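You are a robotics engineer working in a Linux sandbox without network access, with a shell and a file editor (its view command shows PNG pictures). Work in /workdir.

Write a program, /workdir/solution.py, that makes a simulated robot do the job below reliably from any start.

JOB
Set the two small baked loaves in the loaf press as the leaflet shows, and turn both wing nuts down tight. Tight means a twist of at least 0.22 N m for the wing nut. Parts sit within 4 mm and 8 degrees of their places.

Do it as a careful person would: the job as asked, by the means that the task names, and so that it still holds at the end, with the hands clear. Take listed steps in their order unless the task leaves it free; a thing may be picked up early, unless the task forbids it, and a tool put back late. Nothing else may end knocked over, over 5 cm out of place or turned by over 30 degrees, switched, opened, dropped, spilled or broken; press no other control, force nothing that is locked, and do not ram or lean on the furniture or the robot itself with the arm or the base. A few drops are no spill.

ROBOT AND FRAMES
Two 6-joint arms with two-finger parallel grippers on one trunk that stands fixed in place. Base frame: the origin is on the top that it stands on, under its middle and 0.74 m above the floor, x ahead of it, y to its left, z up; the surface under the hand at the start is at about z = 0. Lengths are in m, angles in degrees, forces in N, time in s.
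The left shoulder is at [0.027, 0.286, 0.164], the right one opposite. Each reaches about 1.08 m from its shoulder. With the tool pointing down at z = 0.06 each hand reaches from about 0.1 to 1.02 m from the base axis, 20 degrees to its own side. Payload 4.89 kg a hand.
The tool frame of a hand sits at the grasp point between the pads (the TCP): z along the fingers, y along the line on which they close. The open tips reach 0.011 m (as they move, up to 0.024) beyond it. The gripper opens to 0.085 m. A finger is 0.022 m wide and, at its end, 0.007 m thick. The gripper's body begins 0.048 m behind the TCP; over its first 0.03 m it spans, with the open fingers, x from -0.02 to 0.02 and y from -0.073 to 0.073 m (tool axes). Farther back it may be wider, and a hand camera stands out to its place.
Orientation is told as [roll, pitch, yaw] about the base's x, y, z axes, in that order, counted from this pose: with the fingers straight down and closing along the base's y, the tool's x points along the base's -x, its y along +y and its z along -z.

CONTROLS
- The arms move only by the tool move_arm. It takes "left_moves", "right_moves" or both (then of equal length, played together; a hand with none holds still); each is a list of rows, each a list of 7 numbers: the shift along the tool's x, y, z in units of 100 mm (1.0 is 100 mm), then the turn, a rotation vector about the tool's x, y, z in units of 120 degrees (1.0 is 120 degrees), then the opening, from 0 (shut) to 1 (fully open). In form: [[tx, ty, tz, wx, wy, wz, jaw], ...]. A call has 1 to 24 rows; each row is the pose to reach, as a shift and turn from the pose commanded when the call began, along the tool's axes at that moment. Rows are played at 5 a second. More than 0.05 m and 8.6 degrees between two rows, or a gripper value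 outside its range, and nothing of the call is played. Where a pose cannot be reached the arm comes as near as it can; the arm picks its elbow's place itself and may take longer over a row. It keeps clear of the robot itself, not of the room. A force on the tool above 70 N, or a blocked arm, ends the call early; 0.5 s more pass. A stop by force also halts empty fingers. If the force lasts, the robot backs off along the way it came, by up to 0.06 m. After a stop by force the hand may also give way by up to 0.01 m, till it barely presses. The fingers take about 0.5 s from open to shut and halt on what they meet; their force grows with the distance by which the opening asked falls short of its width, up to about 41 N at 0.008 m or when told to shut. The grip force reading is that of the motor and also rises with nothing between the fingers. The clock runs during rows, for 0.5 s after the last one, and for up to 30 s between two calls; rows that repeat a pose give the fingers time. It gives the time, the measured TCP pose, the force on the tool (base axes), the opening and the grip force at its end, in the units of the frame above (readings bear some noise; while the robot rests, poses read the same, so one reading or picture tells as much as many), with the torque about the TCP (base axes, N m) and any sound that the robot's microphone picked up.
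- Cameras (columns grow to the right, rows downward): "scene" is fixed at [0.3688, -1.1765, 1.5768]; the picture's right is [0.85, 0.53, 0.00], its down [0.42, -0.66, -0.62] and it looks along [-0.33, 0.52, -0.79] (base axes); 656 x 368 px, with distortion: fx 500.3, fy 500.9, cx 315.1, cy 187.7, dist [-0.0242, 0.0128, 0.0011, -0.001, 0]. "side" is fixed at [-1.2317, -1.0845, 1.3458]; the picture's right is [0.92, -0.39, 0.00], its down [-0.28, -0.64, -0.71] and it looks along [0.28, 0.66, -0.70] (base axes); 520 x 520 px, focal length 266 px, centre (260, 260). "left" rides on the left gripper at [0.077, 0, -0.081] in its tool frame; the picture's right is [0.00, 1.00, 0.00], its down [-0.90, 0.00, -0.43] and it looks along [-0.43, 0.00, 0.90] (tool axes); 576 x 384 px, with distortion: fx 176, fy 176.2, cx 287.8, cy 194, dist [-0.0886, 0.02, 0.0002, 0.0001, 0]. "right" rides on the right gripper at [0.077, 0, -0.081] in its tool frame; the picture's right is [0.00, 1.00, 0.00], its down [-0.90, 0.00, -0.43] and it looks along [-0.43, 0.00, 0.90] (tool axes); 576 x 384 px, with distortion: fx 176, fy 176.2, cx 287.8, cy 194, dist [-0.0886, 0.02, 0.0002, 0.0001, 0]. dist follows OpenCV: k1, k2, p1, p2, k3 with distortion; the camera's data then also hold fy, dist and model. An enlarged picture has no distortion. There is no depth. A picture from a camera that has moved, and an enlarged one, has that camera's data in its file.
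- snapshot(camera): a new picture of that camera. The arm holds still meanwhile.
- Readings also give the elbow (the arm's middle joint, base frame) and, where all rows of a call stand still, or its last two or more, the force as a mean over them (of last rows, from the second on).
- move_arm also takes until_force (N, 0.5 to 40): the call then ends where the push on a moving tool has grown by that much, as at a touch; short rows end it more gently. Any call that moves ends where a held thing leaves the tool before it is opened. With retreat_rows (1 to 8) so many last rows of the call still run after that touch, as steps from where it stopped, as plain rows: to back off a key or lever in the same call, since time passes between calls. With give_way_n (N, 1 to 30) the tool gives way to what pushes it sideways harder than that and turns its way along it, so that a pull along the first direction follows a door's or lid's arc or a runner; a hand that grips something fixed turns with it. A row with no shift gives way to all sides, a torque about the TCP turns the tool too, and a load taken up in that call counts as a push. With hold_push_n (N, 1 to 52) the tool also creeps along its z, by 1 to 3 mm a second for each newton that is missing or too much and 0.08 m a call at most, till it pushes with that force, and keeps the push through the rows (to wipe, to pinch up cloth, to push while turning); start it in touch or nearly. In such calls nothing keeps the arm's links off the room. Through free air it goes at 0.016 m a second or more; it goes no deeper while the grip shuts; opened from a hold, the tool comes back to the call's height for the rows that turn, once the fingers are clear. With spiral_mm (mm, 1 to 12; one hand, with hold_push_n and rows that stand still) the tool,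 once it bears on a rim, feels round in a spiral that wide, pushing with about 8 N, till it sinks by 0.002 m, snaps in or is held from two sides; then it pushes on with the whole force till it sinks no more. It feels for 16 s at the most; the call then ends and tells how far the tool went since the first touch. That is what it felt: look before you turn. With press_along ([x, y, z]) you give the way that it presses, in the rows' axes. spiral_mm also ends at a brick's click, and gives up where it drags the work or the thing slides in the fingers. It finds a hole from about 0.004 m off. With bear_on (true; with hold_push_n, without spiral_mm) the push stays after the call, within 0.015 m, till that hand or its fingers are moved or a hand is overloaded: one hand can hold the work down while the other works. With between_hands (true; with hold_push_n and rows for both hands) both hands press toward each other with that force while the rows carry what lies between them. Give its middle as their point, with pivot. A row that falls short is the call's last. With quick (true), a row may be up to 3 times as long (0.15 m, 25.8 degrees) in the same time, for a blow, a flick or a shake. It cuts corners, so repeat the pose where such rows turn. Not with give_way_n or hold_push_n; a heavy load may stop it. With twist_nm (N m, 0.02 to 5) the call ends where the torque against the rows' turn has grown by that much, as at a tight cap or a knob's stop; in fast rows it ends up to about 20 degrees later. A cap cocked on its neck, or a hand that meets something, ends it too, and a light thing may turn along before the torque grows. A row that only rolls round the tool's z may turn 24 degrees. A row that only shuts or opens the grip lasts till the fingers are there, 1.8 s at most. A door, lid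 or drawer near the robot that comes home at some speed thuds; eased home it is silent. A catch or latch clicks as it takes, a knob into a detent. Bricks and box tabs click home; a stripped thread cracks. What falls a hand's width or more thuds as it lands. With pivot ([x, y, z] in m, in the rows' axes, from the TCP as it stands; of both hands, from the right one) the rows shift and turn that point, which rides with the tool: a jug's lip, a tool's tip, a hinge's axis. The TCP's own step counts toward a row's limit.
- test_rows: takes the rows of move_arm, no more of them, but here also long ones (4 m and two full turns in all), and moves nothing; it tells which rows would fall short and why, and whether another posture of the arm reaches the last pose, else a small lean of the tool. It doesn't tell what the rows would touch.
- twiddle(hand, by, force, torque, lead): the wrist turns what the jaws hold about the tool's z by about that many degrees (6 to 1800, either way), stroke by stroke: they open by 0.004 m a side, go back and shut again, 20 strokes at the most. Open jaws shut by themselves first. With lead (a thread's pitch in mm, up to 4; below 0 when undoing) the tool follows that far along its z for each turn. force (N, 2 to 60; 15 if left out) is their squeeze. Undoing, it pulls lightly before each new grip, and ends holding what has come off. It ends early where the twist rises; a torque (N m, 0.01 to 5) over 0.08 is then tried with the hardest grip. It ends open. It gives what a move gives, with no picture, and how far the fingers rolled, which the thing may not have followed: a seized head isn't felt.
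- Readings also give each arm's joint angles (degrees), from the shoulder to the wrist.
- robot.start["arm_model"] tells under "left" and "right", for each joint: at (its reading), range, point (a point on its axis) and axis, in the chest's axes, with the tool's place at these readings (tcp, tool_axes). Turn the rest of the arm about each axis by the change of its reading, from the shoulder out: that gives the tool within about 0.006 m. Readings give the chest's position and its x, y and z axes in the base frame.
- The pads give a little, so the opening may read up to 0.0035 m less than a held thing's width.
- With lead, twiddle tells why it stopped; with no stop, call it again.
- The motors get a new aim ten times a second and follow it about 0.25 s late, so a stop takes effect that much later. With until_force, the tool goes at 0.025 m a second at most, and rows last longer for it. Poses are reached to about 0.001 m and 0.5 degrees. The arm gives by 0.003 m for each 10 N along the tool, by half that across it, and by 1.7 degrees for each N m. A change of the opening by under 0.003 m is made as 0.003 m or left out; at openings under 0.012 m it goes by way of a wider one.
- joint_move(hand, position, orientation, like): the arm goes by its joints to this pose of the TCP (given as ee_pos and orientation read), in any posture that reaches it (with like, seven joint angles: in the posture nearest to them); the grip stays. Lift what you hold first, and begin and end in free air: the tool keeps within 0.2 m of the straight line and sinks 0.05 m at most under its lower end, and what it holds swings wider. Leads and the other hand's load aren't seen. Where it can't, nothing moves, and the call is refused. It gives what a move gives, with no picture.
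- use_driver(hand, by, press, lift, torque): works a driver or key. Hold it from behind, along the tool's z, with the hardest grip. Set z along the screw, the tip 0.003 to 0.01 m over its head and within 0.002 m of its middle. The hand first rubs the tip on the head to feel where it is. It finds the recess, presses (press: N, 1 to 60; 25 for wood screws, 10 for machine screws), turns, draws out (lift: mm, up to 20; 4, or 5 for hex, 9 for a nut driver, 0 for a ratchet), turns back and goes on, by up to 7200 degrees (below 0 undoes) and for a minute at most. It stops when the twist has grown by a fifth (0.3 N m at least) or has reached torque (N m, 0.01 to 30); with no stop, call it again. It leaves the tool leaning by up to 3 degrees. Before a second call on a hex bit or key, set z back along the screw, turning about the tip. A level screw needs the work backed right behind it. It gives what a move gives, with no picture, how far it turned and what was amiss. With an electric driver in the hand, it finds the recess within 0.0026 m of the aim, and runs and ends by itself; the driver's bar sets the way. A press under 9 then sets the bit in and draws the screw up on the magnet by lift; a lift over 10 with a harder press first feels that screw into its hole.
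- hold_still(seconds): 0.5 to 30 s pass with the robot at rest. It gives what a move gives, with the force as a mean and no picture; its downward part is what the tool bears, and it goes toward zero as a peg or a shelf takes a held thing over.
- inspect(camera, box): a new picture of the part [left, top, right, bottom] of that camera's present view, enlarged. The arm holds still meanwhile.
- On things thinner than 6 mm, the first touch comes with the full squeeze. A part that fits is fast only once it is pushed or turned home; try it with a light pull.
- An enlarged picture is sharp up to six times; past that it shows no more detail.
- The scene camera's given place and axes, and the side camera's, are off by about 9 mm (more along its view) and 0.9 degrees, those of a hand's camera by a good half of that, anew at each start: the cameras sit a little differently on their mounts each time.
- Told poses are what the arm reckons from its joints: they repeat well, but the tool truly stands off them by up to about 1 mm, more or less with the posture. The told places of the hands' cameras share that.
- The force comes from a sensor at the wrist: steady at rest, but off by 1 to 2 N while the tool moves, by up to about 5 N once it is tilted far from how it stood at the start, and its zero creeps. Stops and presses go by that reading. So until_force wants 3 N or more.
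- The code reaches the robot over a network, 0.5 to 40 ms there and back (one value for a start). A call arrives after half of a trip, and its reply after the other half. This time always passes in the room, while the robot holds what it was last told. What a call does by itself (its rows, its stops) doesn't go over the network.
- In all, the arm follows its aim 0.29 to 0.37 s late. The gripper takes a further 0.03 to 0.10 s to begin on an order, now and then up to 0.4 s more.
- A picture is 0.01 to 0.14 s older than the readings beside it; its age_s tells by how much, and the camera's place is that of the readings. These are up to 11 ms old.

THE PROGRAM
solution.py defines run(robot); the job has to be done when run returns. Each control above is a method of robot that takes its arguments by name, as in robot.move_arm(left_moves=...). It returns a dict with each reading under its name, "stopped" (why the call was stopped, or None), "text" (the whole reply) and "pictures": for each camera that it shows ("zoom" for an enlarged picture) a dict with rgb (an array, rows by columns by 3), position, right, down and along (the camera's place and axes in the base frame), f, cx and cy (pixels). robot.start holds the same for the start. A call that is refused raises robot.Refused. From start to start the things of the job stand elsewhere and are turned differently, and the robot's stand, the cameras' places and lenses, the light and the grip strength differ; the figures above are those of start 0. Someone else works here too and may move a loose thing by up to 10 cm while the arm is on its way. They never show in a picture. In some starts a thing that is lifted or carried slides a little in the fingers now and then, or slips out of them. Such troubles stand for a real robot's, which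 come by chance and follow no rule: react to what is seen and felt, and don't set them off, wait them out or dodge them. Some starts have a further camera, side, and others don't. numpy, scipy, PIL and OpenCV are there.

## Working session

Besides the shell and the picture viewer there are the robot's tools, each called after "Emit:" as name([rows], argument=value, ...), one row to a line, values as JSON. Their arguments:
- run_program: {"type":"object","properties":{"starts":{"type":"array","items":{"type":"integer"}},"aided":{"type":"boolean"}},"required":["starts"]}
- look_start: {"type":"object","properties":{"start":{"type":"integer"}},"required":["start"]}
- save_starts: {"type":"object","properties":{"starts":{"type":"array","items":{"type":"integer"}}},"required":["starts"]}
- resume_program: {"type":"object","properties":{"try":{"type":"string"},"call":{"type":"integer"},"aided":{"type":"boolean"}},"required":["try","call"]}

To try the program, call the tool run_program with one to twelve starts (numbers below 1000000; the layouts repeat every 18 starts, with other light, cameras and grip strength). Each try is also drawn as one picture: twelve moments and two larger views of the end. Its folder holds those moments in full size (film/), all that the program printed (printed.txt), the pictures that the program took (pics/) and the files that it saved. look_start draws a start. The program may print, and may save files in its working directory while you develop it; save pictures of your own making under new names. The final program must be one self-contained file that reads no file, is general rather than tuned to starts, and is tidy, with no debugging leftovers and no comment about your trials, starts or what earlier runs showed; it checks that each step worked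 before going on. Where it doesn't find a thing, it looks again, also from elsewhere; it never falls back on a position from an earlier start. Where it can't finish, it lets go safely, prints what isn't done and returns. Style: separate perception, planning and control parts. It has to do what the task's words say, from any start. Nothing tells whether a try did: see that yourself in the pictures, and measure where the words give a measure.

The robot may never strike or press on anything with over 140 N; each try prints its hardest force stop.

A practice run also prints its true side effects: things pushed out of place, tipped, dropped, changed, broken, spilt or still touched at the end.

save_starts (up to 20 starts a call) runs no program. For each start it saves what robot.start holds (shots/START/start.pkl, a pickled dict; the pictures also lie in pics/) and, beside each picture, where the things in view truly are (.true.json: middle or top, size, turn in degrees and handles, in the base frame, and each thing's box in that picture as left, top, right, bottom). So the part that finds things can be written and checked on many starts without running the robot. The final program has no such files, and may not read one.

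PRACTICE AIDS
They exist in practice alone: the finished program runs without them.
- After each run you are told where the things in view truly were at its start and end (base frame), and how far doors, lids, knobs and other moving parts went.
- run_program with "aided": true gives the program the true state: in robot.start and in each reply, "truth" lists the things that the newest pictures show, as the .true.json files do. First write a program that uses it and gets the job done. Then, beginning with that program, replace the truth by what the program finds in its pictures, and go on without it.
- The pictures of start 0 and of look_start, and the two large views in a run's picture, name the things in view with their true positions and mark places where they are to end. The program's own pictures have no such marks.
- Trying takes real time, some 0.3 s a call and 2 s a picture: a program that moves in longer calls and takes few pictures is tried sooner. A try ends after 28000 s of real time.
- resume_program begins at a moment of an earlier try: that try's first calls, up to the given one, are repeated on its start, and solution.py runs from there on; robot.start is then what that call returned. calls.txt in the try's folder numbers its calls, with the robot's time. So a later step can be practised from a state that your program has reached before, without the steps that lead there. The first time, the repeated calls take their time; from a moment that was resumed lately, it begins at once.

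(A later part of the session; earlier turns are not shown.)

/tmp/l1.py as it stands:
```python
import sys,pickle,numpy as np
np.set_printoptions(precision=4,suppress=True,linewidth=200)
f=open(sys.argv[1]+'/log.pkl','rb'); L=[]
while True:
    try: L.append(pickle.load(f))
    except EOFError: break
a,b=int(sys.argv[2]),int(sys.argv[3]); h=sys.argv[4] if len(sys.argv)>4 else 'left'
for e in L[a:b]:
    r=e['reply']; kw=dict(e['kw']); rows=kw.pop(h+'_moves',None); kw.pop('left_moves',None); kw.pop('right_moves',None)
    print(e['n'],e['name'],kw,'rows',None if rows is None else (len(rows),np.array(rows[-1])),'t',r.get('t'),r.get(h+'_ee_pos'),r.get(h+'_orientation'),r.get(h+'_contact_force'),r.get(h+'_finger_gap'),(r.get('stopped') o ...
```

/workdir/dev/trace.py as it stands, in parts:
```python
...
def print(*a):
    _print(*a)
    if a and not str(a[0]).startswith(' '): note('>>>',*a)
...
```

```bash
cd /workdir && for d in runs/01[0-5]_*; do echo "== $d"; grep -A14 "PICK wing nut" $d/notes.txt 2>/dev/null | grep "PICK wing\|held gap\|Setback\|in hand d" | cut -c1-130 | head -24; done | head -120
```

```text
== runs/010_start0
== runs/010_start1
== runs/010_start6
== runs/011_start0
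  486 #333 PICK wing nut left [469.9  64.7  22.8] cost 0.0+0.1+0.1 tilt 0/0
  500 #343   held gap 42.1 N 40.4 F [ 1.  -1.4 -1.1]
  504 #346   in hand d [ 0.3 -0.3  0.1  0.3  0.9 -0. ]
  507 #349   in hand d [-0.  -0.   0.   0.1  0.2  0. ]
  514 #355 PICK wing nut right [439.2  43.4  21.2] cost 0.5+0.7+2.4 tilt 28/60
  548 #382 PICK wing nut right [487.7  35.8  20.6] cost 0.3+0.3+4.3 tilt 14/75
  563 #392   held gap 41.6 N 40.8 F [0.1 0.1 0.6]
  572 #396   in hand d [-0.2  0.1 -0.1 -0.3  0.8 -0.4]
  575 #399   in hand d [ 0.  -0.  -0.1 -0.1 -0.1  0. ]
== runs/011_start1
  726 #519 PICK wing nut left [ 333.9 -164.2   20.7] cost 0.5+1.0+2.3 tilt 29/60
  744 #530   held gap 41.6 N 34.2 F [ 1.4  0.2 -0.1]
  752 #534   in hand d [-0.5  0.4 -0.1  0.4 -0.1 -0.4]
  754 #537   in hand d [ 0.   0.  -0.1 -0.2 -0.2 -0.2]
  762 #543 PICK wing nut right [ 378.4 -174.    20.2] cost 0.5+0.8+2.4 tilt 33/60
  782 #555   held gap 41.6 N 33.6 F [-1.8  0.2 -0.5]
  790 #559   in hand d [-0.5  0.2 -0.1 -0.  -0.2 -0.5]
  792 #562   in hand d [-0.   0.1 -0.1 -0.1 -0.2 -0.2]
== runs/011_start6
== runs/012_start0
== runs/012_start1
== runs/012_start3
== runs/012_start6
== runs/013_start0
== runs/014_start0
== runs/015_start36
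== runs/015_start38
  565 #615 PICK wing nut left [418.1  80.6  20.5] cost 0.5+0.7+2.3 tilt 30/60 
  581 #625 >>> Setback: a wing nut is not between the fingers.
  612 #652 PICK wing nut left [345.6 -88.6  20.7] cost 0.5+0.9+2.3 tilt 30/60 
  628 #663   held gap 41.7 N 39.7 F [-0.7 -0.8  0.2]
  636 #668   in hand d [-0.3  0.2  0.1 -0.1 -0.3  0.8]
  638 #671   in hand d [-0.  -0.   0.   0.1 -0.1  0. ]
  646 #678 PICK wing nut left [411.6  78.9  20.7] cost 0.0+0.2+3.7 tilt 14/75 
  661 #689   held gap 42.3 N 38.9 F [ 0.7 -1.2 -1.4]
  669 #694   in hand d [ -1.2   0.6  -4.6  -5.4 -28.   -0. ]
  672 #697   in hand d [ 0.   0.1 -0.1 -1.6 -0.3 -1.1]
  672 #697 >>> Setback: a base is not where it was.
  746 #773 PICK wing nut right [ 250.8 -125.8   20.5] cost 0.0+0.2+3.7 tilt 15/75 
  760 #783 >>> Setback: a wing nut is not between the fingers.
  790 #824 PICK wing nut right [ 230.5 -158.4   20.5] cost 0.0+0.2+3.7 tilt 13/75 
  810 #835   held gap 41.1 N 39.3 F [ 0.   0.3 -2.2]
  816 #838 >>> Setback: a wing nut is not between the fingers.
  859 #907 PICK wing nut right [ 124.5 -199.2    8.5] cost 0.8+3.1+2.4 tilt 30/60 
  875 #913 >>> Setback: the fingers met something on the way to a wing nut.
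  878 #917 PICK wing nut right [ 124.3 -199.4    8.5] cost 0.5+3.3+2.4 tilt 29/60 
  892 #924 >>> Setback: the fingers met something on the way to a wing nut.
  896 #933 >>> Setback: the right hand finds no free way.
  899 #937 PICK wing nut right [ 124.2 -198.9    8.4] cost 0.5+3.3+2.4 tilt 30/60 
  907 #943 >>> Setback: the fingers met something on the way to a wing nut.
  910 #947 PICK wing nut right [ 124.3 -198.8    8.4] cost 0.3+2.7+3.8 tilt 15/75 
== runs/015_start39
  588 #483 PICK wing nut left [492.9 -38.3  21.3] cost 0.0+0.3+3.6 tilt 14/75 
  604 #494   held gap 41.5 N 28.5 F [-0.1 -1.1  0. ]
  612 #499   in hand d [-0.7 -0.6 -0.1  0.6 -0.3 -1.6]
  614 #502   in hand d [ 0.  -0.  -0.1  0.1 -0.1  0.1]
  614 #502 >>> Setback: a base is not where it was.
  763 #692 PICK wing nut left [332.9 164.3  22.5] cost 0.0+0.3+0.1 tilt 0/0 
  787 #703   held gap 42.0 N 29.0 F [ 0.7  0.2 -0.3]
  794 #707   in hand d [-0.1 -1.2 -0.   0.2  1.4 -0.6]
  796 #710   in hand d [ 0.  -0.1 -0.   0.5  0.2  0.2]
  803 #717 PICK wing nut left [447.8  64.5  20.9] cost 0.8+0.7+2.5 tilt 29/60 
  816 #727 >>> Setback: a wing nut is not between the fingers.
  829 #747 PICK wing nut left [391.3  83.7  22.6] cost 0.0+0.1+0.3 tilt 0/0 
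  846 #758   held gap 42.0 N 28.8 F [0.7 0.5 0. ]
  850 #762   in hand d [-0.3 -1.1 -0.  -0.2  0.8 -0.7]
  853 #765   in hand d [ 0.  -0.2 -0.   0.5  0.1  0.2]
  853 #765 >>> Setback: a base is not where it was.
  942 #876 PICK wing nut right [ 250.5 -174.7   22.4] cost 0.0+0.1+0.1 tilt 0/0 
  961 #887   held gap 42.0 N 28.4 F [ 0.5  1.2 -1.2]
  967 #891   in hand d [ 0.1  0.3  0.   0.4  0.7 -0.1]
  969 #894   in hand d [ 0.  -0.   0.   0.1  0.2  0.1]
== runs/015_start40
== runs/015_start42
  553 #561 PICK wing nut left [335.9 243.8  20.8] cost 0.5+0.7+2.3 tilt 31/60 
  569 #571 >>> Setback: a wing nut is not between the fingers.
  581 #591 PICK wing nut left [317.1 234.7  20.5] cost 0.0+0.2+3.6 tilt 15/75 
  601 #602   held gap 41.3 N 20.4 F [-1.1 -0.3 -0.7]
  608 #606   in hand d [-0.3 -0.2 -0.1 -0.2 -0.4 -0.4]
  610 #609   in hand d [ 0.1 -0.  -0.2 -0.2 -0.3 -0.1]
  624 #619 PICK wing nut right [458.1  45.4  20.3] cost 0.5+0.8+2.4 tilt 29/60 
  640 #630   held gap 41.5 N 20.7 F [ 0.7 -1.   0.1]
  648 #635   in hand d [ 0.5 -0.2 -0.2 -0.8  0.2  1. ]
  651 #638   in hand d [ 0.1 -0.  -0.2 -0.1 -0.   0.1]
== runs/015_start43
```

```bash
cd /workdir && python3 /tmp/l1.py runs/015_start38 778 785 right; python3 /tmp/l1.py runs/015_start38 833 839 right
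```

```text
778 move_arm {'until_force': 6} rows (13, array([ 0.155 , -0.    ,  0.5641,  0.    ,  0.    ,  0.    ,  0.6588])) t 756.9 [0.2444, -0.121, 0.0383] [0.0, -15.2, -58.4] [-0.4, 0.7, -0.2] 0.0564 
779 hold_still {'seconds': 0.5} rows None t 757.9 [0.2445, -0.121, 0.0384] [0.0, -15.1, -58.4] [-0.6, 0.8, -0.1] 0.0564 
780 inspect {'camera': 'right', 'box': [212, 179, 370, 284]} rows None t None None None None None 
781 move_arm {} rows (2, array([ 0.0068,  0.0001,  0.0162,  0.0019, -0.0067,  0.0068,  0.6588])) t 759.0 [0.2445, -0.1205, 0.037] [-0.1, -16.3, -59.0] [-0.3, 0.5, -0.4] 0.0564 
782 move_arm {} rows (1, array([0., 0., 0., 0., 0., 0., 0.])) t 760.4 [0.2444, -0.1205, 0.0381] [-0.6, -16.1, -58.9] [-0.7, 0.5, 0.5] 0.0 stopped in row 1 (right hand): the force on the tool passed its limit at 70 N (the readings are from after the stop); the commanded pose is now the me
783 move_arm {} rows (1, array([0.    , 0.    , 0.    , 0.    , 0.    , 0.    , 0.1412])) t 761.4 [0.2442, -0.1205, 0.0386] [-0.6, -16.1, -58.9] [-0.8, 0.5, 0.9] 0.0121 
784 move_arm {} rows (3, array([-0.1248, -0.0045, -0.4323,  0.    ,  0.    ,  0.    ,  0.1412])) t 762.6 [0.2443, -0.1204, 0.0832] [-0.5, -16.1, -58.9] [-0.3, 0.8, -0.6] 0.0121 
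833 move_arm {} rows (1, array([0., 0., 0., 0., 0., 0., 0.])) t 808.9 [0.2228, -0.1602, 0.0369] [0.1, -15.6, 8.5] [-0.1, 0.3, -0.7] 0.0411 
834 move_arm {} rows (4, array([-0.0536,  0.    , -0.1927,  0.    ,  0.    ,  0.    ,  0.    ])) t 810.4 [0.2225, -0.16, 0.0564] [0.1, -15.6, 8.5] [0.0, 0.3, -2.2] 0.0411 
835 test_rows {} rows (19, array([-0.9063,  1.3078, -1.1541,  0.0994,  0.7435, -0.173 ,  0.    ])) t None None None None None 
836 move_arm {} rows (20, array([-0.9063,  1.3078, -1.1541,  0.0994,  0.7435, -0.173 ,  0.    ])) t 814.9 [0.2591, -0.022, 0.1921] [-1.0, 74.7, 29.2] [-1.6, 0.3, 3.8] 0.0 stopped in row 20 (right hand): the held thing left the tool; the commanded pose is now the measured one
837 hold_still {'seconds': 0.5} rows None t 816.0 [0.259, -0.022, 0.1922] [-1.0, 74.7, 29.2] [-1.5, 0.4, 4.2] 0.0 
838 move_arm {} rows (1, array([0.    , 0.    , 0.    , 0.    , 0.    , 0.    , 0.1412])) t 817.0 [0.259, -0.0221, 0.1921] [-1.0, 74.7, 29.2] [-1.5, 0.5, 4.0] 0.0121 
```

```bash
cd /workdir && for k in mould loaf plate spacer bar washer "wing nut"; do echo "== $k"; cat runs/01[1-5]_*/notes.txt | grep "fit check_seat $k" | sed 's/.*check_seat//' | cut -c1-120 | sort | awk 'NR<=4'; cat runs/01[1-5]_*/notes.txt | grep -c "fit check_seat $k"; done; for k in base mould loaf plate spacer bar washer "wing nut"; do echo "refit $k:" $(cat runs/01[1-5]_*/notes.txt | grep "fit refit $k" | sed "s/.*refit $k //" | cut -c1-4 | sort | awk '{a[NR]=$1} END{print a[1],a[2],a[3],a[4],a[5],a[6],"p10",a[int(NR*.1)+1],"med",a[int(NR/2)],"n",NR}'); done; ls runs/015_start40
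```

```text
== mould
 mould 0.65 seen0.94 d [-0.  -0.3  0.5 -1.3 -0.1  0.2] err[-0.1 -0.7  0.8] yaw0.3 tilt1.4/0
 mould 0.66 seen0.93 d [-0.6  1.4  0.3  0.6  0.3 -0.1] err[-0.2  1.7  1. ] yaw-0.3 tilt0.5/0
 mould 0.67 seen0.93 d [-0.1  1.   0.5  0.2  0.3 -0. ] err[0.  0.1 0.2] yaw0.1 tilt0.2/0
 mould 0.68 seen0.93 d [-0.2  1.   0.6  1.1  0.4  0.2] err[-0.1  1.   0.8] yaw0.1 tilt1.2/0
18
== loaf
 loaf 0.36 seen0.87 d [ 0.5 -1.4 -0.2  0.9 -0.4 -0.6] err[  3.6  -6.2 -20.3] yaw0.2 tilt1.5/46
 loaf 0.47 seen0.79 d [-2.5 -0.8  3.1  1.8 -1.   0.1] err[-1.2  0.3 -8.3] yaw0.0 tilt2.9/23
 loaf 0.55 seen0.73 d [-0.6  6.  -2.2 -2.5  4.1  0.1] err[ 0.4  6.9 -2.9] yaw0.8 tilt4.3/0
 loaf 0.56 seen0.86 d [ 1.3  0.3 -0.3  1.9 -0.2 -0.6] err[ 1.1 -2.  -1. ] yaw-0.2 tilt2.4/0
17
== plate
 plate 0.62 seen0.82 d [-1.1 -1.8  3.9 -1.1  1.5 -0.1] err[ 0.5 -1.5  3.3] yaw0.1 tilt2.2/0
 plate 0.62 seen0.83 d [-0.8 -2.4  3.9 -1.8  2.2  0.1] err[-0.5 -0.9  4.2] yaw-0.1 tilt2.4/0
 plate 0.63 seen0.81 d [-0.7 -2.7  4.3 -0.9  1.6  0.2] err[-0.8 -2.4  3.7] yaw0.2 tilt2.1/0
 plate 0.63 seen0.82 d [ 0.1 -1.5 -0.5 -0.5 -0.1  0.6] err[-0.1  0.3 -0.9] yaw0.5 tilt0.1/0
15
== spacer
 spacer 0.87 seen1.00 d [ 0.  -0.1  0.8 -0.2  0.1  0. ] err[-0.1  0.4 -0.1] yaw0.0 tilt0.2/0
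 spacer 0.88 seen1.00 d [ 0.   0.   1.  -0.1  0.2  0.1] err[-0.8 -1.1 -0. ] yaw0.0 tilt0.2/0
 spacer 0.88 seen1.00 d [ 0.1 -0.1  0.4 -0.1  0.1  0. ] err[ 1.  -0.1  0. ] yaw0.0 tilt0.1/0
 spacer 0.88 seen1.00 d [-0.1 -0.1  1.2  0.   0.1  0.3] err[-0.3 -1.1  0.2] yaw0.0 tilt0.2/0
10
== bar
 bar 0.88 seen0.88 d [ 0.2 -0.3  0.7  0.  -0.7 -0. ] err[-0.1  0.1  1.1] yaw-0.3 tilt0.7/0
 bar 0.88 seen0.89 d [ 0.3 -0.1 -0.7  0.4 -1.1  0. ] err[-0.1 -1.3  0.2] yaw-0.3 tilt1.0/0
 bar 0.88 seen0.91 d [ 0.1 -0.1  0.6 -0.2 -0.5 -0. ] err[-0.4 -0.5  0.2] yaw-0.1 tilt0.7/0
 bar 0.89 seen0.80 d [ 0.4 -0.2 -0.3 -0.  -2.   0.1] err[-1.  -1.4  0.4] yaw-0.2 tilt1.5/0
5
== washer
 washer 0.83 seen0.57 d [ 0.1  0.  -0.1  0.1  0.2  0. ] err[-0.  -0.7  0.4] yaw0.0 tilt0.2/0
 washer 0.83 seen0.57 d [-0.4  0.6  0.1 -0.1 -0.4 -0. ] err[-1.  -0.8  0.5] yaw0.0 tilt0.1/0
 washer 0.83 seen0.80 d [-0.2  0.5 -0.2 -0.2 -0.3 -0. ] err[ 0.  -0.9  0.4] yaw0.0 tilt0.1/0
 washer 0.86 seen0.50 d [ 0.1 -0.3 -0.   0.2  0.1  0. ] err[-0.   0.5  0.6] yaw0.0 tilt0.1/0
10
== wing nut
 wing nut 0.80 seen0.97 d [ 1.3  0.3 -0.   0.8 -0.2 -1.2] err[ 0.9 -0.3  0.1] yaw-0.8 tilt1.0/0
 wing nut 0.84 seen1.00 d [-0.9  0.7  0.5  1.1  1.  -0.1] err[-0.4 -1.   0.2] yaw-0.1 tilt1.4/0
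 wing nut 0.85 seen1.00 d [ 0.9 -1.   0.5 -0.5  0.  -2.2] err[ 0.5 -0.5  0.7] yaw-1.0 tilt0.3/0
 wing nut 0.85 seen1.00 d [-0.4 -0.6  1.3 -0.7  0.8  0.1] err[0.5 1.1 0.9] yaw0.1 tilt1.2/0
9
refit base: 0.49 0.53 0.56 0.56 0.57 0.57 p10 0.53 med 0.58 n 16
refit mould: 0.53 0.55 0.55 0.55 0.55 0.56 p10 0.56 med 0.59 n 72
refit loaf: 0.01 0.24 0.43 0.43 0.44 0.44 p10 0.47 med 0.72 n 93
refit plate: 0.53 0.56 0.58 0.60 0.62 0.63 p10 0.62 med 0.76 n 45
refit spacer: 0.73 0.73 0.74 0.74 0.74 0.75 p10 0.74 med 0.89 n 35
refit bar: 0.90 0.92 0.92 0.93 0.93 0.93 p10 0.92 med 0.94 n 15
refit washer: 0.75 0.77 0.78 0.78 0.79 0.79 p10 0.78 med 0.80 n 30
refit wing nut: 0.37 0.42 0.42 0.67 0.68 0.72 p10 0.73 med 0.80 n 63
calls.txt
film
film.png
fits.pkl
log.pkl
notes.txt
pics
printed.txt
solution.py
```

```bash
cd /workdir && grep -n "check_seat loaf" runs/01[1-5]_*/notes.txt | cut -c1-190; grep -B14 -A3 "check_seat loaf 0.36\|check_seat loaf 0.47" runs/01[1-5]_*/notes.txt | cut -d- -f2- | cut -c1-150
```

```text
runs/011_start0/notes.txt:55:  229 #150   fit check_seat loaf 0.76 seen0.83 d [ 1.6  0.9  1.  -2.7  1.2  0.5] err[-0.1  0.8  0.9] yaw0.3 tilt2.7/0
runs/011_start0/notes.txt:69:  257 #172   fit check_seat loaf 0.69 seen0.70 d [-1.7  0.6  1.  -3.5  0.2  4. ] err[-0.3  0.2  1. ] yaw-0.0 tilt3.7/0
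runs/011_start1/notes.txt:55:  224 #147   fit check_seat loaf 0.36 seen0.87 d [ 0.5 -1.4 -0.2  0.9 -0.4 -0.6] err[  3.6  -6.2 -20.3] yaw0.2 tilt1.5/46
runs/011_start1/notes.txt:77:  290 #197   fit check_seat loaf 0.70 seen0.87 d [ 1.   0.1 -2.3 -0.4 -4.2 -1.1] err[-0.  -0.3 -2.7] yaw1.6 tilt3.1/0
runs/011_start6/notes.txt:44:  204 #128   fit check_seat loaf 0.47 seen0.79 d [-2.5 -0.8  3.1  1.8 -1.   0.1] err[-1.2  0.3 -8.3] yaw0.0 tilt2.9/23
runs/011_start6/notes.txt:160:  514 #352   fit check_seat loaf 0.69 seen1.00 d [ 0.   1.   2.3 -0.5  0.6  0.1] err[0.  6.2 2.3] yaw0.2 tilt0.2/0
runs/015_start36/notes.txt:136:  428 #392   fit check_seat loaf 0.55 seen0.73 d [-0.6  6.  -2.2 -2.5  4.1  0.1] err[ 0.4  6.9 -2.9] yaw0.8 tilt4.3/0
runs/015_start36/notes.txt:181:  647 #600   fit check_seat loaf 0.56 seen0.86 d [ 1.3  0.3 -0.3  1.9 -0.2 -0.6] err[ 1.1 -2.  -1. ] yaw-0.2 tilt2.4/0
runs/015_start38/notes.txt:262:  307 #409   fit check_seat loaf 0.71 seen0.74 d [-0.2 -1.9  0.9 -2.1  0.9 -1.1] err[-0.3  0.6  0.1] yaw0.3 tilt1.8/0
runs/015_start38/notes.txt:272:  335 #434   fit check_seat loaf 0.69 seen0.70 d [-0.1 -1.2  1.3  0.2 -0.6  0.3] err[-0.  -1.   1.2] yaw-0.1 tilt0.8/0
runs/015_start39/notes.txt:67:  298 #246   fit check_seat loaf 0.64 seen0.72 d [-1.9  0.4 -2.   0.3  1.   0.7] err[-1.8  2.2 -1.5] yaw0.3 tilt0.7/0
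runs/015_start39/notes.txt:77:  328 #271   fit check_seat loaf 0.77 seen1.00 d [ 0.9 -1.3  0.8 -2.5 -1.6 -0.3] err[0.5 0.6 1.5] yaw0.2 tilt2.7/0
runs/015_start40/notes.txt:145:  275 #313   fit check_seat loaf 0.72 seen0.77 d [-1.   3.3  1.3 -1.6  1.1 -2.3] err[0.1 0.1 0.2] yaw0.7 tilt2.6/0
runs/015_start42/notes.txt:173:  272 #335   fit check_seat loaf 0.78 seen0.77 d [-1.   0.6 -1.9 -0.7 -0.1 -0.2] err[-0.8  1.1 -2.4] yaw0.0 tilt0.7/0
runs/015_start42/notes.txt:183:  304 #360   fit check_seat loaf 0.76 seen0.83 d [ 0.4  1.2 -2.8 -3.  -1.6  0.5] err[-0.9  0.6 -3.2] yaw0.1 tilt2.5/0
runs/015_start43/notes.txt:154:  307 #336   fit check_seat loaf 0.73 seen0.80 d [-0.9  0.8 -0.3 -2.3  0.   0.8] err[-0.4  1.3 -0.6] yaw1.1 tilt3.9/0
runs/015_start43/notes.txt:198:  368 #417   fit check_seat loaf 0.71 seen0.62 d [-1.2 -0.4 -3.8 -0.3  1.8  0.3] err[-0.6  0.7 -4.2] yaw0.3 tilt1.8/0
  194 #125   fit check_seat mould 0.68 seen0.94 d [-0.8  0.6 -0.  -0.2  0.9 -0.1] err[-0.3  0.8  0.6] yaw0.2 tilt0.9/0
  194 #125 PICK loaf left [ 182.3 -108.4   20.9] cost 0.0+0.3+0.1 tilt 1/0
  199 #128   fit refit loaf 0.58 seen1.00 d [-0.1  0.4 -0.1  0.   0.  -0.7] err[0.3 1.1 0.8] yaw0.1 tilt1.3/0
  203 #130   feel False left [-0.2 -0.7 -0.3] dF [0.5 0.2 0.6]
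  204 #132   fit refit loaf 0.64 seen1.00 d [ 0.2 -0.3 -0.2  0.1  0.  -0.1] err[0.5 0.7 0.6] yaw-0.0 tilt1.2/0
  204 #132   fit refit loaf 0.64 seen1.00 d [-0.1  0.1 -0.3  0.2  0.1 -0. ] err[0.4 0.7 0.3] yaw-0.1 tilt1.1/0
  208 #135   held gap 40.3 N 3.3 F [ 0.1 -0.1 -1.8]
  212 #138   fit _measure_hold loaf 0.45 seen0.71 d [-0.5  1.3 -0.4  2.2 -0.5 -3.9] err[-0.7  0.6  0.5] yaw-4.2 tilt2.7/1
  212 #138   in hand d [-8.6  0.7  9.6 -0.6 -5.7 -2.1]
  212 #138   fit _measure_host mould 0.61 seen0.43 d [-0.2 -0.2 -0.   0.  -0.  -0.3] err[-0.4  1.5  0.9] yaw-0.6 tilt0.5/0
  215 #141   fit _measure_hold loaf 0.63 seen0.68 d [ 0.6  0.1 -0.   0.  -0.3  0.8] err[ 0.8 -5.3 -9.4] yaw3.1 tilt0.5/7
  215 #141   in hand d [ 0.1  0.6  0.  -0.2 -0.  -0.8]
  215 #141   fit _measure_host mould 0.56 seen0.41 d [ 0.1  0.  -0.   0.  -0.   0.2] err[-0.3  1.5  0.9] yaw-0.4 tilt0.5/0
  220 #143   feel False left [ 0.6 -0.   0.3] dF [-0.2 -1.2  1.9]
1.4 -0.2  0.9 -0.4 -0.6] err[  3.6  -6.2 -20.3] yaw0.2 tilt1.5/46
  224 #147 PICK loaf right [ 373.  -274.7   32. ] cost 0.0+0.0+0.2 tilt 1/1
  235 #152   fit refit loaf 0.72 seen1.00 d [-0.1 -0.4 -0.   0.   0.   0.1] err[-0.1 -0.1 -0. ] yaw0.3 tilt0.8/0
  239 #154   feel False left [ 0.9  0.3 -0.2] dF [-0.1 -0.3  0.1]
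-
  165 #104   fit check_seat mould 0.71 seen0.94 d [ 0.4  0.4  0.4  0.5 -0.4 -0. ] err[0.3 1.4 1.6] yaw0.2 tilt0.7/0
  165 #104 PICK loaf right [ 380.1 -195.3   31.3] cost 0.0+0.1+0.2 tilt 0/1
  176 #109   fit refit loaf 0.71 seen1.00 d [-0.5  1.  -0.  -0.   0.   0.2] err[-0.4  0.7 -0.8] yaw0.0 tilt0.1/0
  181 #111   feel False left [ 0.5 -0.1 -0.1] dF [-0.5 -0.5  0.2]
  182 #113   fit refit loaf 0.75 seen1.00 d [-0.1 -0.  -0.  -0.1  0.  -0.1] err[-0.5  0.7 -0.8] yaw-0.1 tilt0.1/0
  182 #113   fit refit loaf 0.73 seen1.00 d [ 0.  -0.  -0.  -0.1  0.   0.1] err[-0.5  0.7 -0.8] yaw-0.1 tilt0.2/0
  186 #116   held gap 38.9 N 6.5 F [ 0.1 -0.1 -1.5]
  191 #119   fit _measure_hold loaf 0.55 seen0.69 d [ 0.3  0.  -1.   0.4  1.  -0.4] err[-0.   0.7 -0.5] yaw-0.1 tilt0.8/1
  191 #119   in hand d [ 0.  -0.3  1.  -1.  -0.4  0.4]
  191 #119   fit _measure_host mould 0.55 seen0.39 d [-0.9 -1.4  0.  -0.1 -0.  -0.3] err[-0.7  0.   1.7] yaw-0.1 tilt0.7/0
  194 #122   fit _measure_hold loaf 0.51 seen0.67 d [-0.1 -0.3  0.2 -1.2  0.2  0.8] err[-0.   0.8 -0.5] yaw0.7 tilt1.0/2
  194 #122   in hand d [ -8.9   0.1   4.7   0.6 -23.5   0.6]
  194 #122   fit _measure_host mould 0.58 seen0.47 d [ 0.  -0.6 -0.  -0.1 -0.  -0. ] err[-0.7 -0.6  1.6] yaw-0.1 tilt0.7/0
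  199 #124   feel False left [0.3 0.1 0.8] dF [ 0.6 -0.8  1.4]
2.5 -0.8  3.1  1.8 -1.   0.1] err[-1.2  0.3 -8.3] yaw0.0 tilt2.9/23
  204 #128 setback the loaves a loaf does not sit right
  207 #131 PICK loaf right [ 240.8 -162.    31. ] cost 0.0+0.1+0.2 tilt 0/1
  212 #134   fit refit loaf 0.80 seen1.00 d [ 0.4 -0.1  0.  -0.   0.   0.1] err[ 0.2 -0.1 -0.9] yaw-0.1 tilt0.1/0
```

```bash
cd /workdir && python3 - <<'EOF'
import glob,re
for f in sorted(glob.glob('runs/01[1-5]_*/notes.txt')):
    kind=None
    for l in open(f):
        if 'PICK' in l: kind=l.strip()[:90]
        if 'in hand d' in l:
            v=[float(x) for x in re.findall(r'-?\d+\.\d*',l.split('in hand d')[1])]
            if (max(map(abs,v[:3]))>1.8 or max(map(abs,v[3:]))>3.5) and 'loaf' not in kind: print(f[5:18],kind,'|',l.strip()[:80])
EOF
grep -n -A12 "PICK loaf" runs/015_start40/notes.txt | grep -v "cannot play" | cut -c1-150 | sed -n 12,60p
```

```text
011_start0/no 257 #172 PICK plate right [ 461.2 -141.1   26.5] cost 0.0+0.1+0.1 tilt 0/1 | 280 #185   in hand d [-0.2  0.2 -0.3 -0.  -0.3  4. ]
011_start0/no 361 #243 PICK spacer left [237.8 354.4  27.2] cost 0.0+0.1+0.3 tilt 15/15 | 381 #256   in hand d [ 2.3 -0.2  0.3 -0.1 -0.1 -0.1]
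011_start0/no 392 #265 PICK bar left [396.7  44.9  19.5] cost 0.0+0.7+0.1 tilt 1/0 | 414 #279   in hand d [ 0.5 -0.2  4.1 -0.2  2.6  0.2]
011_start1/no 331 #223 PICK plate right [276.5  -7.5  92.3] cost 0.0+0.2+0.2 tilt 2/1 | 350 #236   in hand d [-0.7 -0.9  5.2  2.   3.3 -0.1]
011_start1/no 363 #248 PICK plate right [ 473.3 -109.5   26.1] cost 0.0+0.1+0.3 tilt 0/1 | 382 #261   in hand d [-0.8  0.  -0.1 -0.4 -4.1 -0.7]
011_start1/no 482 #336 PICK spacer left [193.4 346.8  15.4] cost 0.3+0.4+0.3 tilt 16/15 | 511 #354   in hand d [ 1.5  0.3  3.4 -0.   0.7 -0. ]
015_start38/n 646 #678 PICK wing nut left [411.6  78.9  20.7] cost 0.0+0.2+3.7 tilt 14/75 | 669 #694   in hand d [ -1.2   0.6  -4.6  -5.4 -28.   -0. ]
015_start39/n 364 #297 PICK plate right [ 473.1 -110.4   27.1] cost 0.0+0.1+0.3 tilt 0/1 | 382 #312   in hand d [ 0.7  0.6  2.5 -0.3  0.3  4.2]
015_start39/n 402 #328 PICK plate left [250.5  85.1  93.2] cost 0.0+0.1+0.1 tilt 2/1 | 417 #343   in hand d [ 0.1 -0.5  2.5 -1.7  4.3 -0.7]
015_start40/n 155 #206 PICK mould left [364.7 267.   38.5] cost 0.0+0.2+0.5 tilt 15/15 | 180 #222   in hand d [ 3.4  0.1  1.3 -1.   2.2 -0. ]
015_start43/n 407 #446 PICK plate right [193.9 -59.5  92.9] cost 0.0+0.1+0.1 tilt 2/1 | 426 #461   in hand d [-2.5 -0.4  4.1  2.2 -1.1 -0.3]
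133-  233 #269 >>> Setback: a loaf is not where it was.
134-  237 #272 SEARCH loaf [ 339.  -224.6   30. ]
135-  244 #288   found [ 461.1 -176.2   31. ] err[ 0.1 -0.2 -1. ] yaw0.2 tilt0.2/0
136:  244 #289 PICK loaf right [ 461.1 -176.2   31. ] cost 0.0+0.1+0.1 tilt 0/1 
137-  249 #293   fit refit loaf 0.76 seen1.00 d [ 0.3  0.2  0.1  0.   0.  -0.5] err[ 0.4 -0.  -0.9] yaw-0.3 tilt0.2/0
138-  253 #295   feel False left [ 0.5  0.3 -0.3] dF [-0.5 -0.2 -0.5]
139-  254 #297   fit refit loaf 0.72 seen1.00 d [ 0.2 -0.   0.2  0.  -0.   0.3] err[ 0.6 -0.1 -0.8] yaw0.1 tilt0.2/0
140-  254 #297   fit refit loaf 0.74 seen1.00 d [-0.2  0.   0.2  0.   0.  -0.1] err[ 0.4 -0.1 -0.6] yaw-0.1 tilt0.2/0
141-  258 #300   held gap 40.9 N 3.7 F [ 0.3  0.3 -1.6]
142-  263 #304   fit measure_host mould 0.67 seen0.39 d [-0.8 -1.6  0.   0.   0.1  0.2] err[-0.1 -0.8 -0.1] yaw0.3 tilt1.4/0
143-  265 #307   fit measure_host mould 0.66 seen0.38 d [-0.1  0.1  0.  -0.   0.1  0.5] err[-0.2 -0.7 -0. ] yaw0.8 tilt1.3/0
144-  271 #309   feel False left [-0.3 -0.   0.1] dF [0.4 0.  0. ]
145-  275 #313   fit check_seat loaf 0.72 seen0.77 d [-1.   3.3  1.3 -1.6  1.1 -2.3] err[0.1 0.1 0.2] yaw0.7 tilt2.6/0
146-  275 #313 >>> Setback: a loaf does not sit right.
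147-  278 #316 REFRESH
148-  304 #353   lost ['loaf']
```

```bash
cd /workdir && for x in "011_start0 279" "011_start0 256" "011_start1 354" "015_start39 312" "015_start40 222" "011_start0 185"; do set -- $x; echo "== $1"; grep -B6 -A4 " #$2   in hand" runs/$1/notes.txt | grep -v "cannot play\|host" | cut -c1-140; done; grep -v "cannot play" runs/015_start40/notes.txt | grep -n "Setback\|PICK\|SEARCH\|found\|lost\|held" | cut -c1-140 | head -50
```

```text
== 011_start0
  396 #268   fit refit bar 0.93 seen1.00 d [-0.1 -0.2 -0.2 -0.2 -0.  -0.1] err[-0.4 -0.3  0.3] yaw-0.2 tilt0.6/0
  401 #270   feel False left [0.5 0.1 0.1] dF [-0.7 -0.5 -0.9]
  402 #272   fit refit bar 0.94 seen0.58 d [ 0.3 -0.  -0.1  0.   0.   0. ] err[-0.1 -0.3  0.3] yaw-0.2 tilt0.6/0
  402 #272   fit refit bar 0.90 seen0.79 d [-0.2  0.  -0.1 -0.  -0.   0. ] err[-0.3 -0.3  0.2] yaw-0.2 tilt0.6/0
  406 #275   held gap 32.1 N 40.5 F [ 1.7 -0.6 -0.9]
  414 #279   fit _measure_hold bar 0.77 seen0.50 d [-0.   0.2 -2.3  1.8 -0.9 -0.1] err[-0.5 -1.6  3. ] yaw-0.2 tilt2.1/3
  414 #279   in hand d [ 0.5 -0.2  4.1 -0.2  2.6  0.2]
  416 #282   fit _measure_hold bar 0.85 seen0.51 d [ 0.   0.2 -0.2 -0.3  0.  -0. ] err[-1.2 -0.2  0.4] yaw-0.2 tilt0.6/0
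  416 #282   in hand d [ 0.2  0.   0.2  0.  -0.3  0. ]
== 011_start0
  367 #246   fit refit spacer 0.93 seen1.00 d [-0.5 -0.8  0.   0.  -0.   0.8] err[ 0.3 -0.4  0.2] yaw0.0 tilt0.1/0
  371 #248   feel False left [ 0.1 -0.2 -0. ] dF [ 0.1 -0.2  0.4]
  372 #250   fit refit spacer 0.93 seen1.00 d [ 0.  -0.2  0.  -0.   0.   2. ] err[ 0.4 -0.6  0.2] yaw0.0 tilt0.1/0
  372 #250   fit refit spacer 0.92 seen1.00 d [-0.   0.1  0.  -0.   0.  -0.7] err[ 0.3 -0.5  0.3] yaw0.0 tilt0.1/0
  376 #253   held gap 29.7 N 40.8 F [ 0.1 -0.6 -0.4]
  381 #256   fit _measure_hold spacer 0.92 seen0.82 d [-1.9 -1.3  0.3  0.2 -0.   0.1] err[ 0.2 -1.2  1. ] yaw0.0 tilt0.5/0
  381 #256   in hand d [ 2.3 -0.2  0.3 -0.1 -0.1 -0.1]
  384 #259   fit _measure_hold spacer 0.93 seen0.72 d [-0.  -0.  -0.1 -0.1  0.1  0. ] err[-0.6 -1.1  0.9] yaw0.0 tilt0.1/0
  384 #259   in hand d [ 0.  -0.   0.1  0.1  0.1  0. ]
== 011_start1
  491 #341   feel False left [ 0.1 -0.   2.1] dF [-0.1 -0.2 -0.1]
  492 #343   fit refit spacer 0.73 seen1.00 d [ 0.3 -0.1 -0.  -0.  -0.   4.1] err[ 0.8 -0.3  0.4] yaw0.0 tilt0.9/0
  492 #343   fit refit spacer 0.73 seen1.00 d [-0.2  0.  -0.1 -0.  -0.1  0.8] err[ 0.5 -0.2  0.3] yaw0.0 tilt0.8/0
  496 #346   held gap 31.7 N 34.3 F [ 0.6  0.4 -0.6]
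  504 #349 setback the spacers the left hand was stopped on its way
  511 #354   fit _measure_hold spacer 0.85 seen0.76 d [-1.8 -0.6 -2.5 -0.3  0.6  0.1] err[-2.1 -0.9  1.4] yaw0.0 tilt0.6/1
  511 #354   in hand d [ 1.5  0.3  3.4 -0.   0.7 -0. ]
  513 #357   fit _measure_hold spacer 0.93 seen0.76 d [-0.1 -0.   0.1  0.   0.1  0. ] err[-0.8 -0.4  0.5] yaw0.0 tilt0.4/1
  513 #357   in hand d [ 0.1  0.  -0.1 -0.1  0.1 -0. ]
  515 #359   feel False left [ 0.7  0.9 11.6] dF [-0.1 -0.1  0.1]
  519 #361   feel False left [ 0.1  0.5 11.4] dF [0.6 0.  0.6]
== 015_start39
  369 #301   fit refit plate 0.75 seen0.98 d [-0.1  1.6 -0.2 -0.1 -0.  -0.1] err[-0.   1.2 -0. ] yaw0.1 tilt0.1/0
  374 #303   feel False left [ 0.4  0.1 -0.2] dF [-0.3 -0.8  0.6]
  375 #305   fit refit plate 0.81 seen0.78 d [ 0.1  0.2 -0.1 -0.1 -0.   0. ] err[ 0.1  1.4 -0.1] yaw0.1 tilt0.1/0
  375 #305   fit refit plate 0.77 seen0.88 d [-0.1 -0.1 -0.1 -0.1  0.  -0. ] err[ 0.   1.4 -0.2] yaw0.1 tilt0.2/0
  378 #308   held gap 16.1 N 28.8 F [ 0.4  0.5 -0.5]
  382 #312   fit _measure_hold plate 0.77 seen0.67 d [-0.6 -0.7 -2.5 -0.3  0.4 -4.2] err[-0.5  0.8  1.2] yaw0.3 tilt0.4/1
  382 #312   in hand d [ 0.7  0.6  2.5 -0.3  0.3  4.2]
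  385 #315   fit _measure_hold plate 0.73 seen0.67 d [-0.   0.3 -0.4 -0.1  0.1 -1.3] err[-0.1  1.   0.9] yaw-0.6 tilt0.7/1
  385 #315   in hand d [-0.3 -0.   0.4 -0.   0.1  1.3]
== 015_start40
  162 #210   fit refit mould 0.55 seen1.00 d [-0.7 -1.3 -0.  -0.   0.   0. ] err[-1.  -1.3 -0.5] yaw-0.5 tilt0.4/0
  166 #212   feel False left [ 0.4 -0.2 -0.3] dF [ 0.3 -0.3  0.4]
  167 #214   fit refit mould 0.60 seen0.79 d [ 0.3 -2.5 -0.  -0.3  0.   0.4] err[-0.7 -3.6 -0.5] yaw-0.1 tilt0.7/0
  167 #214   fit refit mould 0.58 seen0.90 d [-0.3  0.5 -0.2 -0.2 -0.  -0.4] err[-1.  -3.  -0.7] yaw-0.5 tilt0.9/0
  171 #217   held gap 58.0 N 23.5 F [ 0.  -0.3 -2. ]
  180 #222   fit _measure_hold mould 0.60 seen0.77 d [-0.2 -1.4 -0.2 -0.1  0.7 -0.1] err[ 0.8  2.  -0.8] yaw0.3 tilt0.9/1
  180 #222   in hand d [ 3.4  0.1  1.3 -1.   2.2 -0. ]
  183 #225   fit _measure_hold mould 0.71 seen0.69 d [ 0.3  1.2 -0.3  1.  -0.2  0.3] err[-0.1  0.6 -0.4] yaw0.4 tilt1.2/2
  183 #225   in hand d [-1.2 -0.1  0.   0.  -1.  -0.3]
== 011_start0
  267 #175   fit refit plate 0.74 seen1.00 d [-0.2  0.9 -0.1 -0.1 -0.   0.2] err[ 0.   0.8 -0.5] yaw0.1 tilt0.1/0
  271 #177   feel False left [ 0.6 -0.1 -0.1] dF [-0.4  0.3 -0.1]
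  272 #179   fit refit plate 0.83 seen0.78 d [ 0.1  0.3  0.1 -0.1  0.   0.2] err[ 0.1  1.1 -0.4] yaw0.3 tilt0.1/0
  272 #179   fit refit plate 0.77 seen0.89 d [-0.1 -0.2  0.1 -0.1 -0.  -0.1] err[ 0.   0.9 -0.4] yaw0.2 tilt0.1/0
  275 #182   held gap 15.9 N 40.7 F [0.6 0.  0.1]
  280 #185   fit _measure_hold plate 0.84 seen0.65 d [-0.2  0.2  0.3  0.3  0.  -4. ] err[-0.4  0.7  0.7] yaw0.8 tilt0.3/0
  280 #185   in hand d [-0.2  0.2 -0.3 -0.  -0.3  4. ]
  282 #188   fit _measure_hold plate 0.78 seen0.66 d [-0.1  0.1  0.5  1.2  0.3 -0.2] err[-0.5  0.3  1.1] yaw-0.0 tilt1.2/0
  282 #188   in hand d [-0.1  0.1 -0.5 -0.2 -1.2  0.2]
2:  109 #144 PICK mould left [502.9 307.3  38.8] cost 0.0+0.0+0.2 tilt 0/0 
7:  124 #155   held gap 58.0 N 24.0 F [-0.2 -1.3 -1.6]
24:  155 #206 PICK mould left [364.7 267.   38.5] cost 0.0+0.2+0.5 tilt 15/15 
29:  171 #217   held gap 58.0 N 23.5 F [ 0.  -0.3 -2. ]
38:  197 #235 PICK loaf right [ 498.1 -287.1   32.5] cost 0.0+0.0+0.1 tilt 5/1 
43:  211 #246   held gap 40.9 N 3.8 F [ 0.2  0.  -1.7]
44:  215 #249 >>> Setback: the right hand was stopped on its way.
47:  230 #265 PICK loaf right [ 339.  -224.6   30. ] cost 0.0+0.0+0.1 tilt 0/1 
49:  233 #269 >>> Setback: a loaf is not where it was.
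50:  237 #272 SEARCH loaf [ 339.  -224.6   30. ]
51:  244 #288   found [ 461.1 -176.2   31. ] err[ 0.1 -0.2 -1. ] yaw0.2 tilt0.2/0
52:  244 #289 PICK loaf right [ 461.1 -176.2   31. ] cost 0.0+0.1+0.1 tilt 0/1 
57:  258 #300   held gap 40.9 N 3.7 F [ 0.3  0.3 -1.6]
62:  275 #313 >>> Setback: a loaf does not sit right.
64:  304 #353   lost ['loaf']
65:  304 #353 SEARCH loaf [ 212.6 -288.1   32.5]
67:  353 #406   lost ['loaf']
68:  353 #406 >>> Setback: a loaf is not to be found.
69:  371 #408 SEARCH loaf [ 212.6 -288.1   32.5]
71:  406 #461   lost ['loaf']
72:  406 #461 >>> Setback: a loaf is not to be found.
73:  423 #463 SEARCH loaf [ 212.6 -288.1   32.5]
75:  458 #516   lost ['loaf']
76:  458 #516 >>> Setback: a loaf is not to be found.
78:  495 #552   lost ['loaf']
79:  495 #552 SEARCH loaf [ 212.6 -288.1   32.5]
81:  544 #605   lost ['loaf']
82:  544 #605 >>> Setback: a loaf is not to be found.
83:  560 #607 SEARCH loaf [ 212.6 -288.1   32.5]
85:  596 #660   lost ['loaf']
86:  596 #660 >>> Setback: a loaf is not to be found.
87:  611 #662 SEARCH loaf [ 212.6 -288.1   32.5]
89:  645 #715   lost ['loaf']
90:  645 #715 >>> Setback: a loaf is not to be found.
92:  682 #751   lost ['loaf']
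93:  682 #751 SEARCH loaf [ 212.6 -288.1   32.5]
95:  732 #804   lost ['loaf']
96:  732 #804 >>> Setback: a loaf is not to be found.
97:  748 #806 SEARCH loaf [ 212.6 -288.1   32.5]
99:  782 #859   lost ['loaf']
100:  782 #859 >>> Setback: a loaf is not to be found.
101:  798 #861 SEARCH loaf [ 212.6 -288.1   32.5]
103:  832 #914   lost ['loaf']
104:  832 #914 >>> Setback: a loaf is not to be found.
105:  832 #914 >>> Not done, because a loaf is not to be found: the loaves, the pressing plates, the spacers, the bar, the washers, the wing
```

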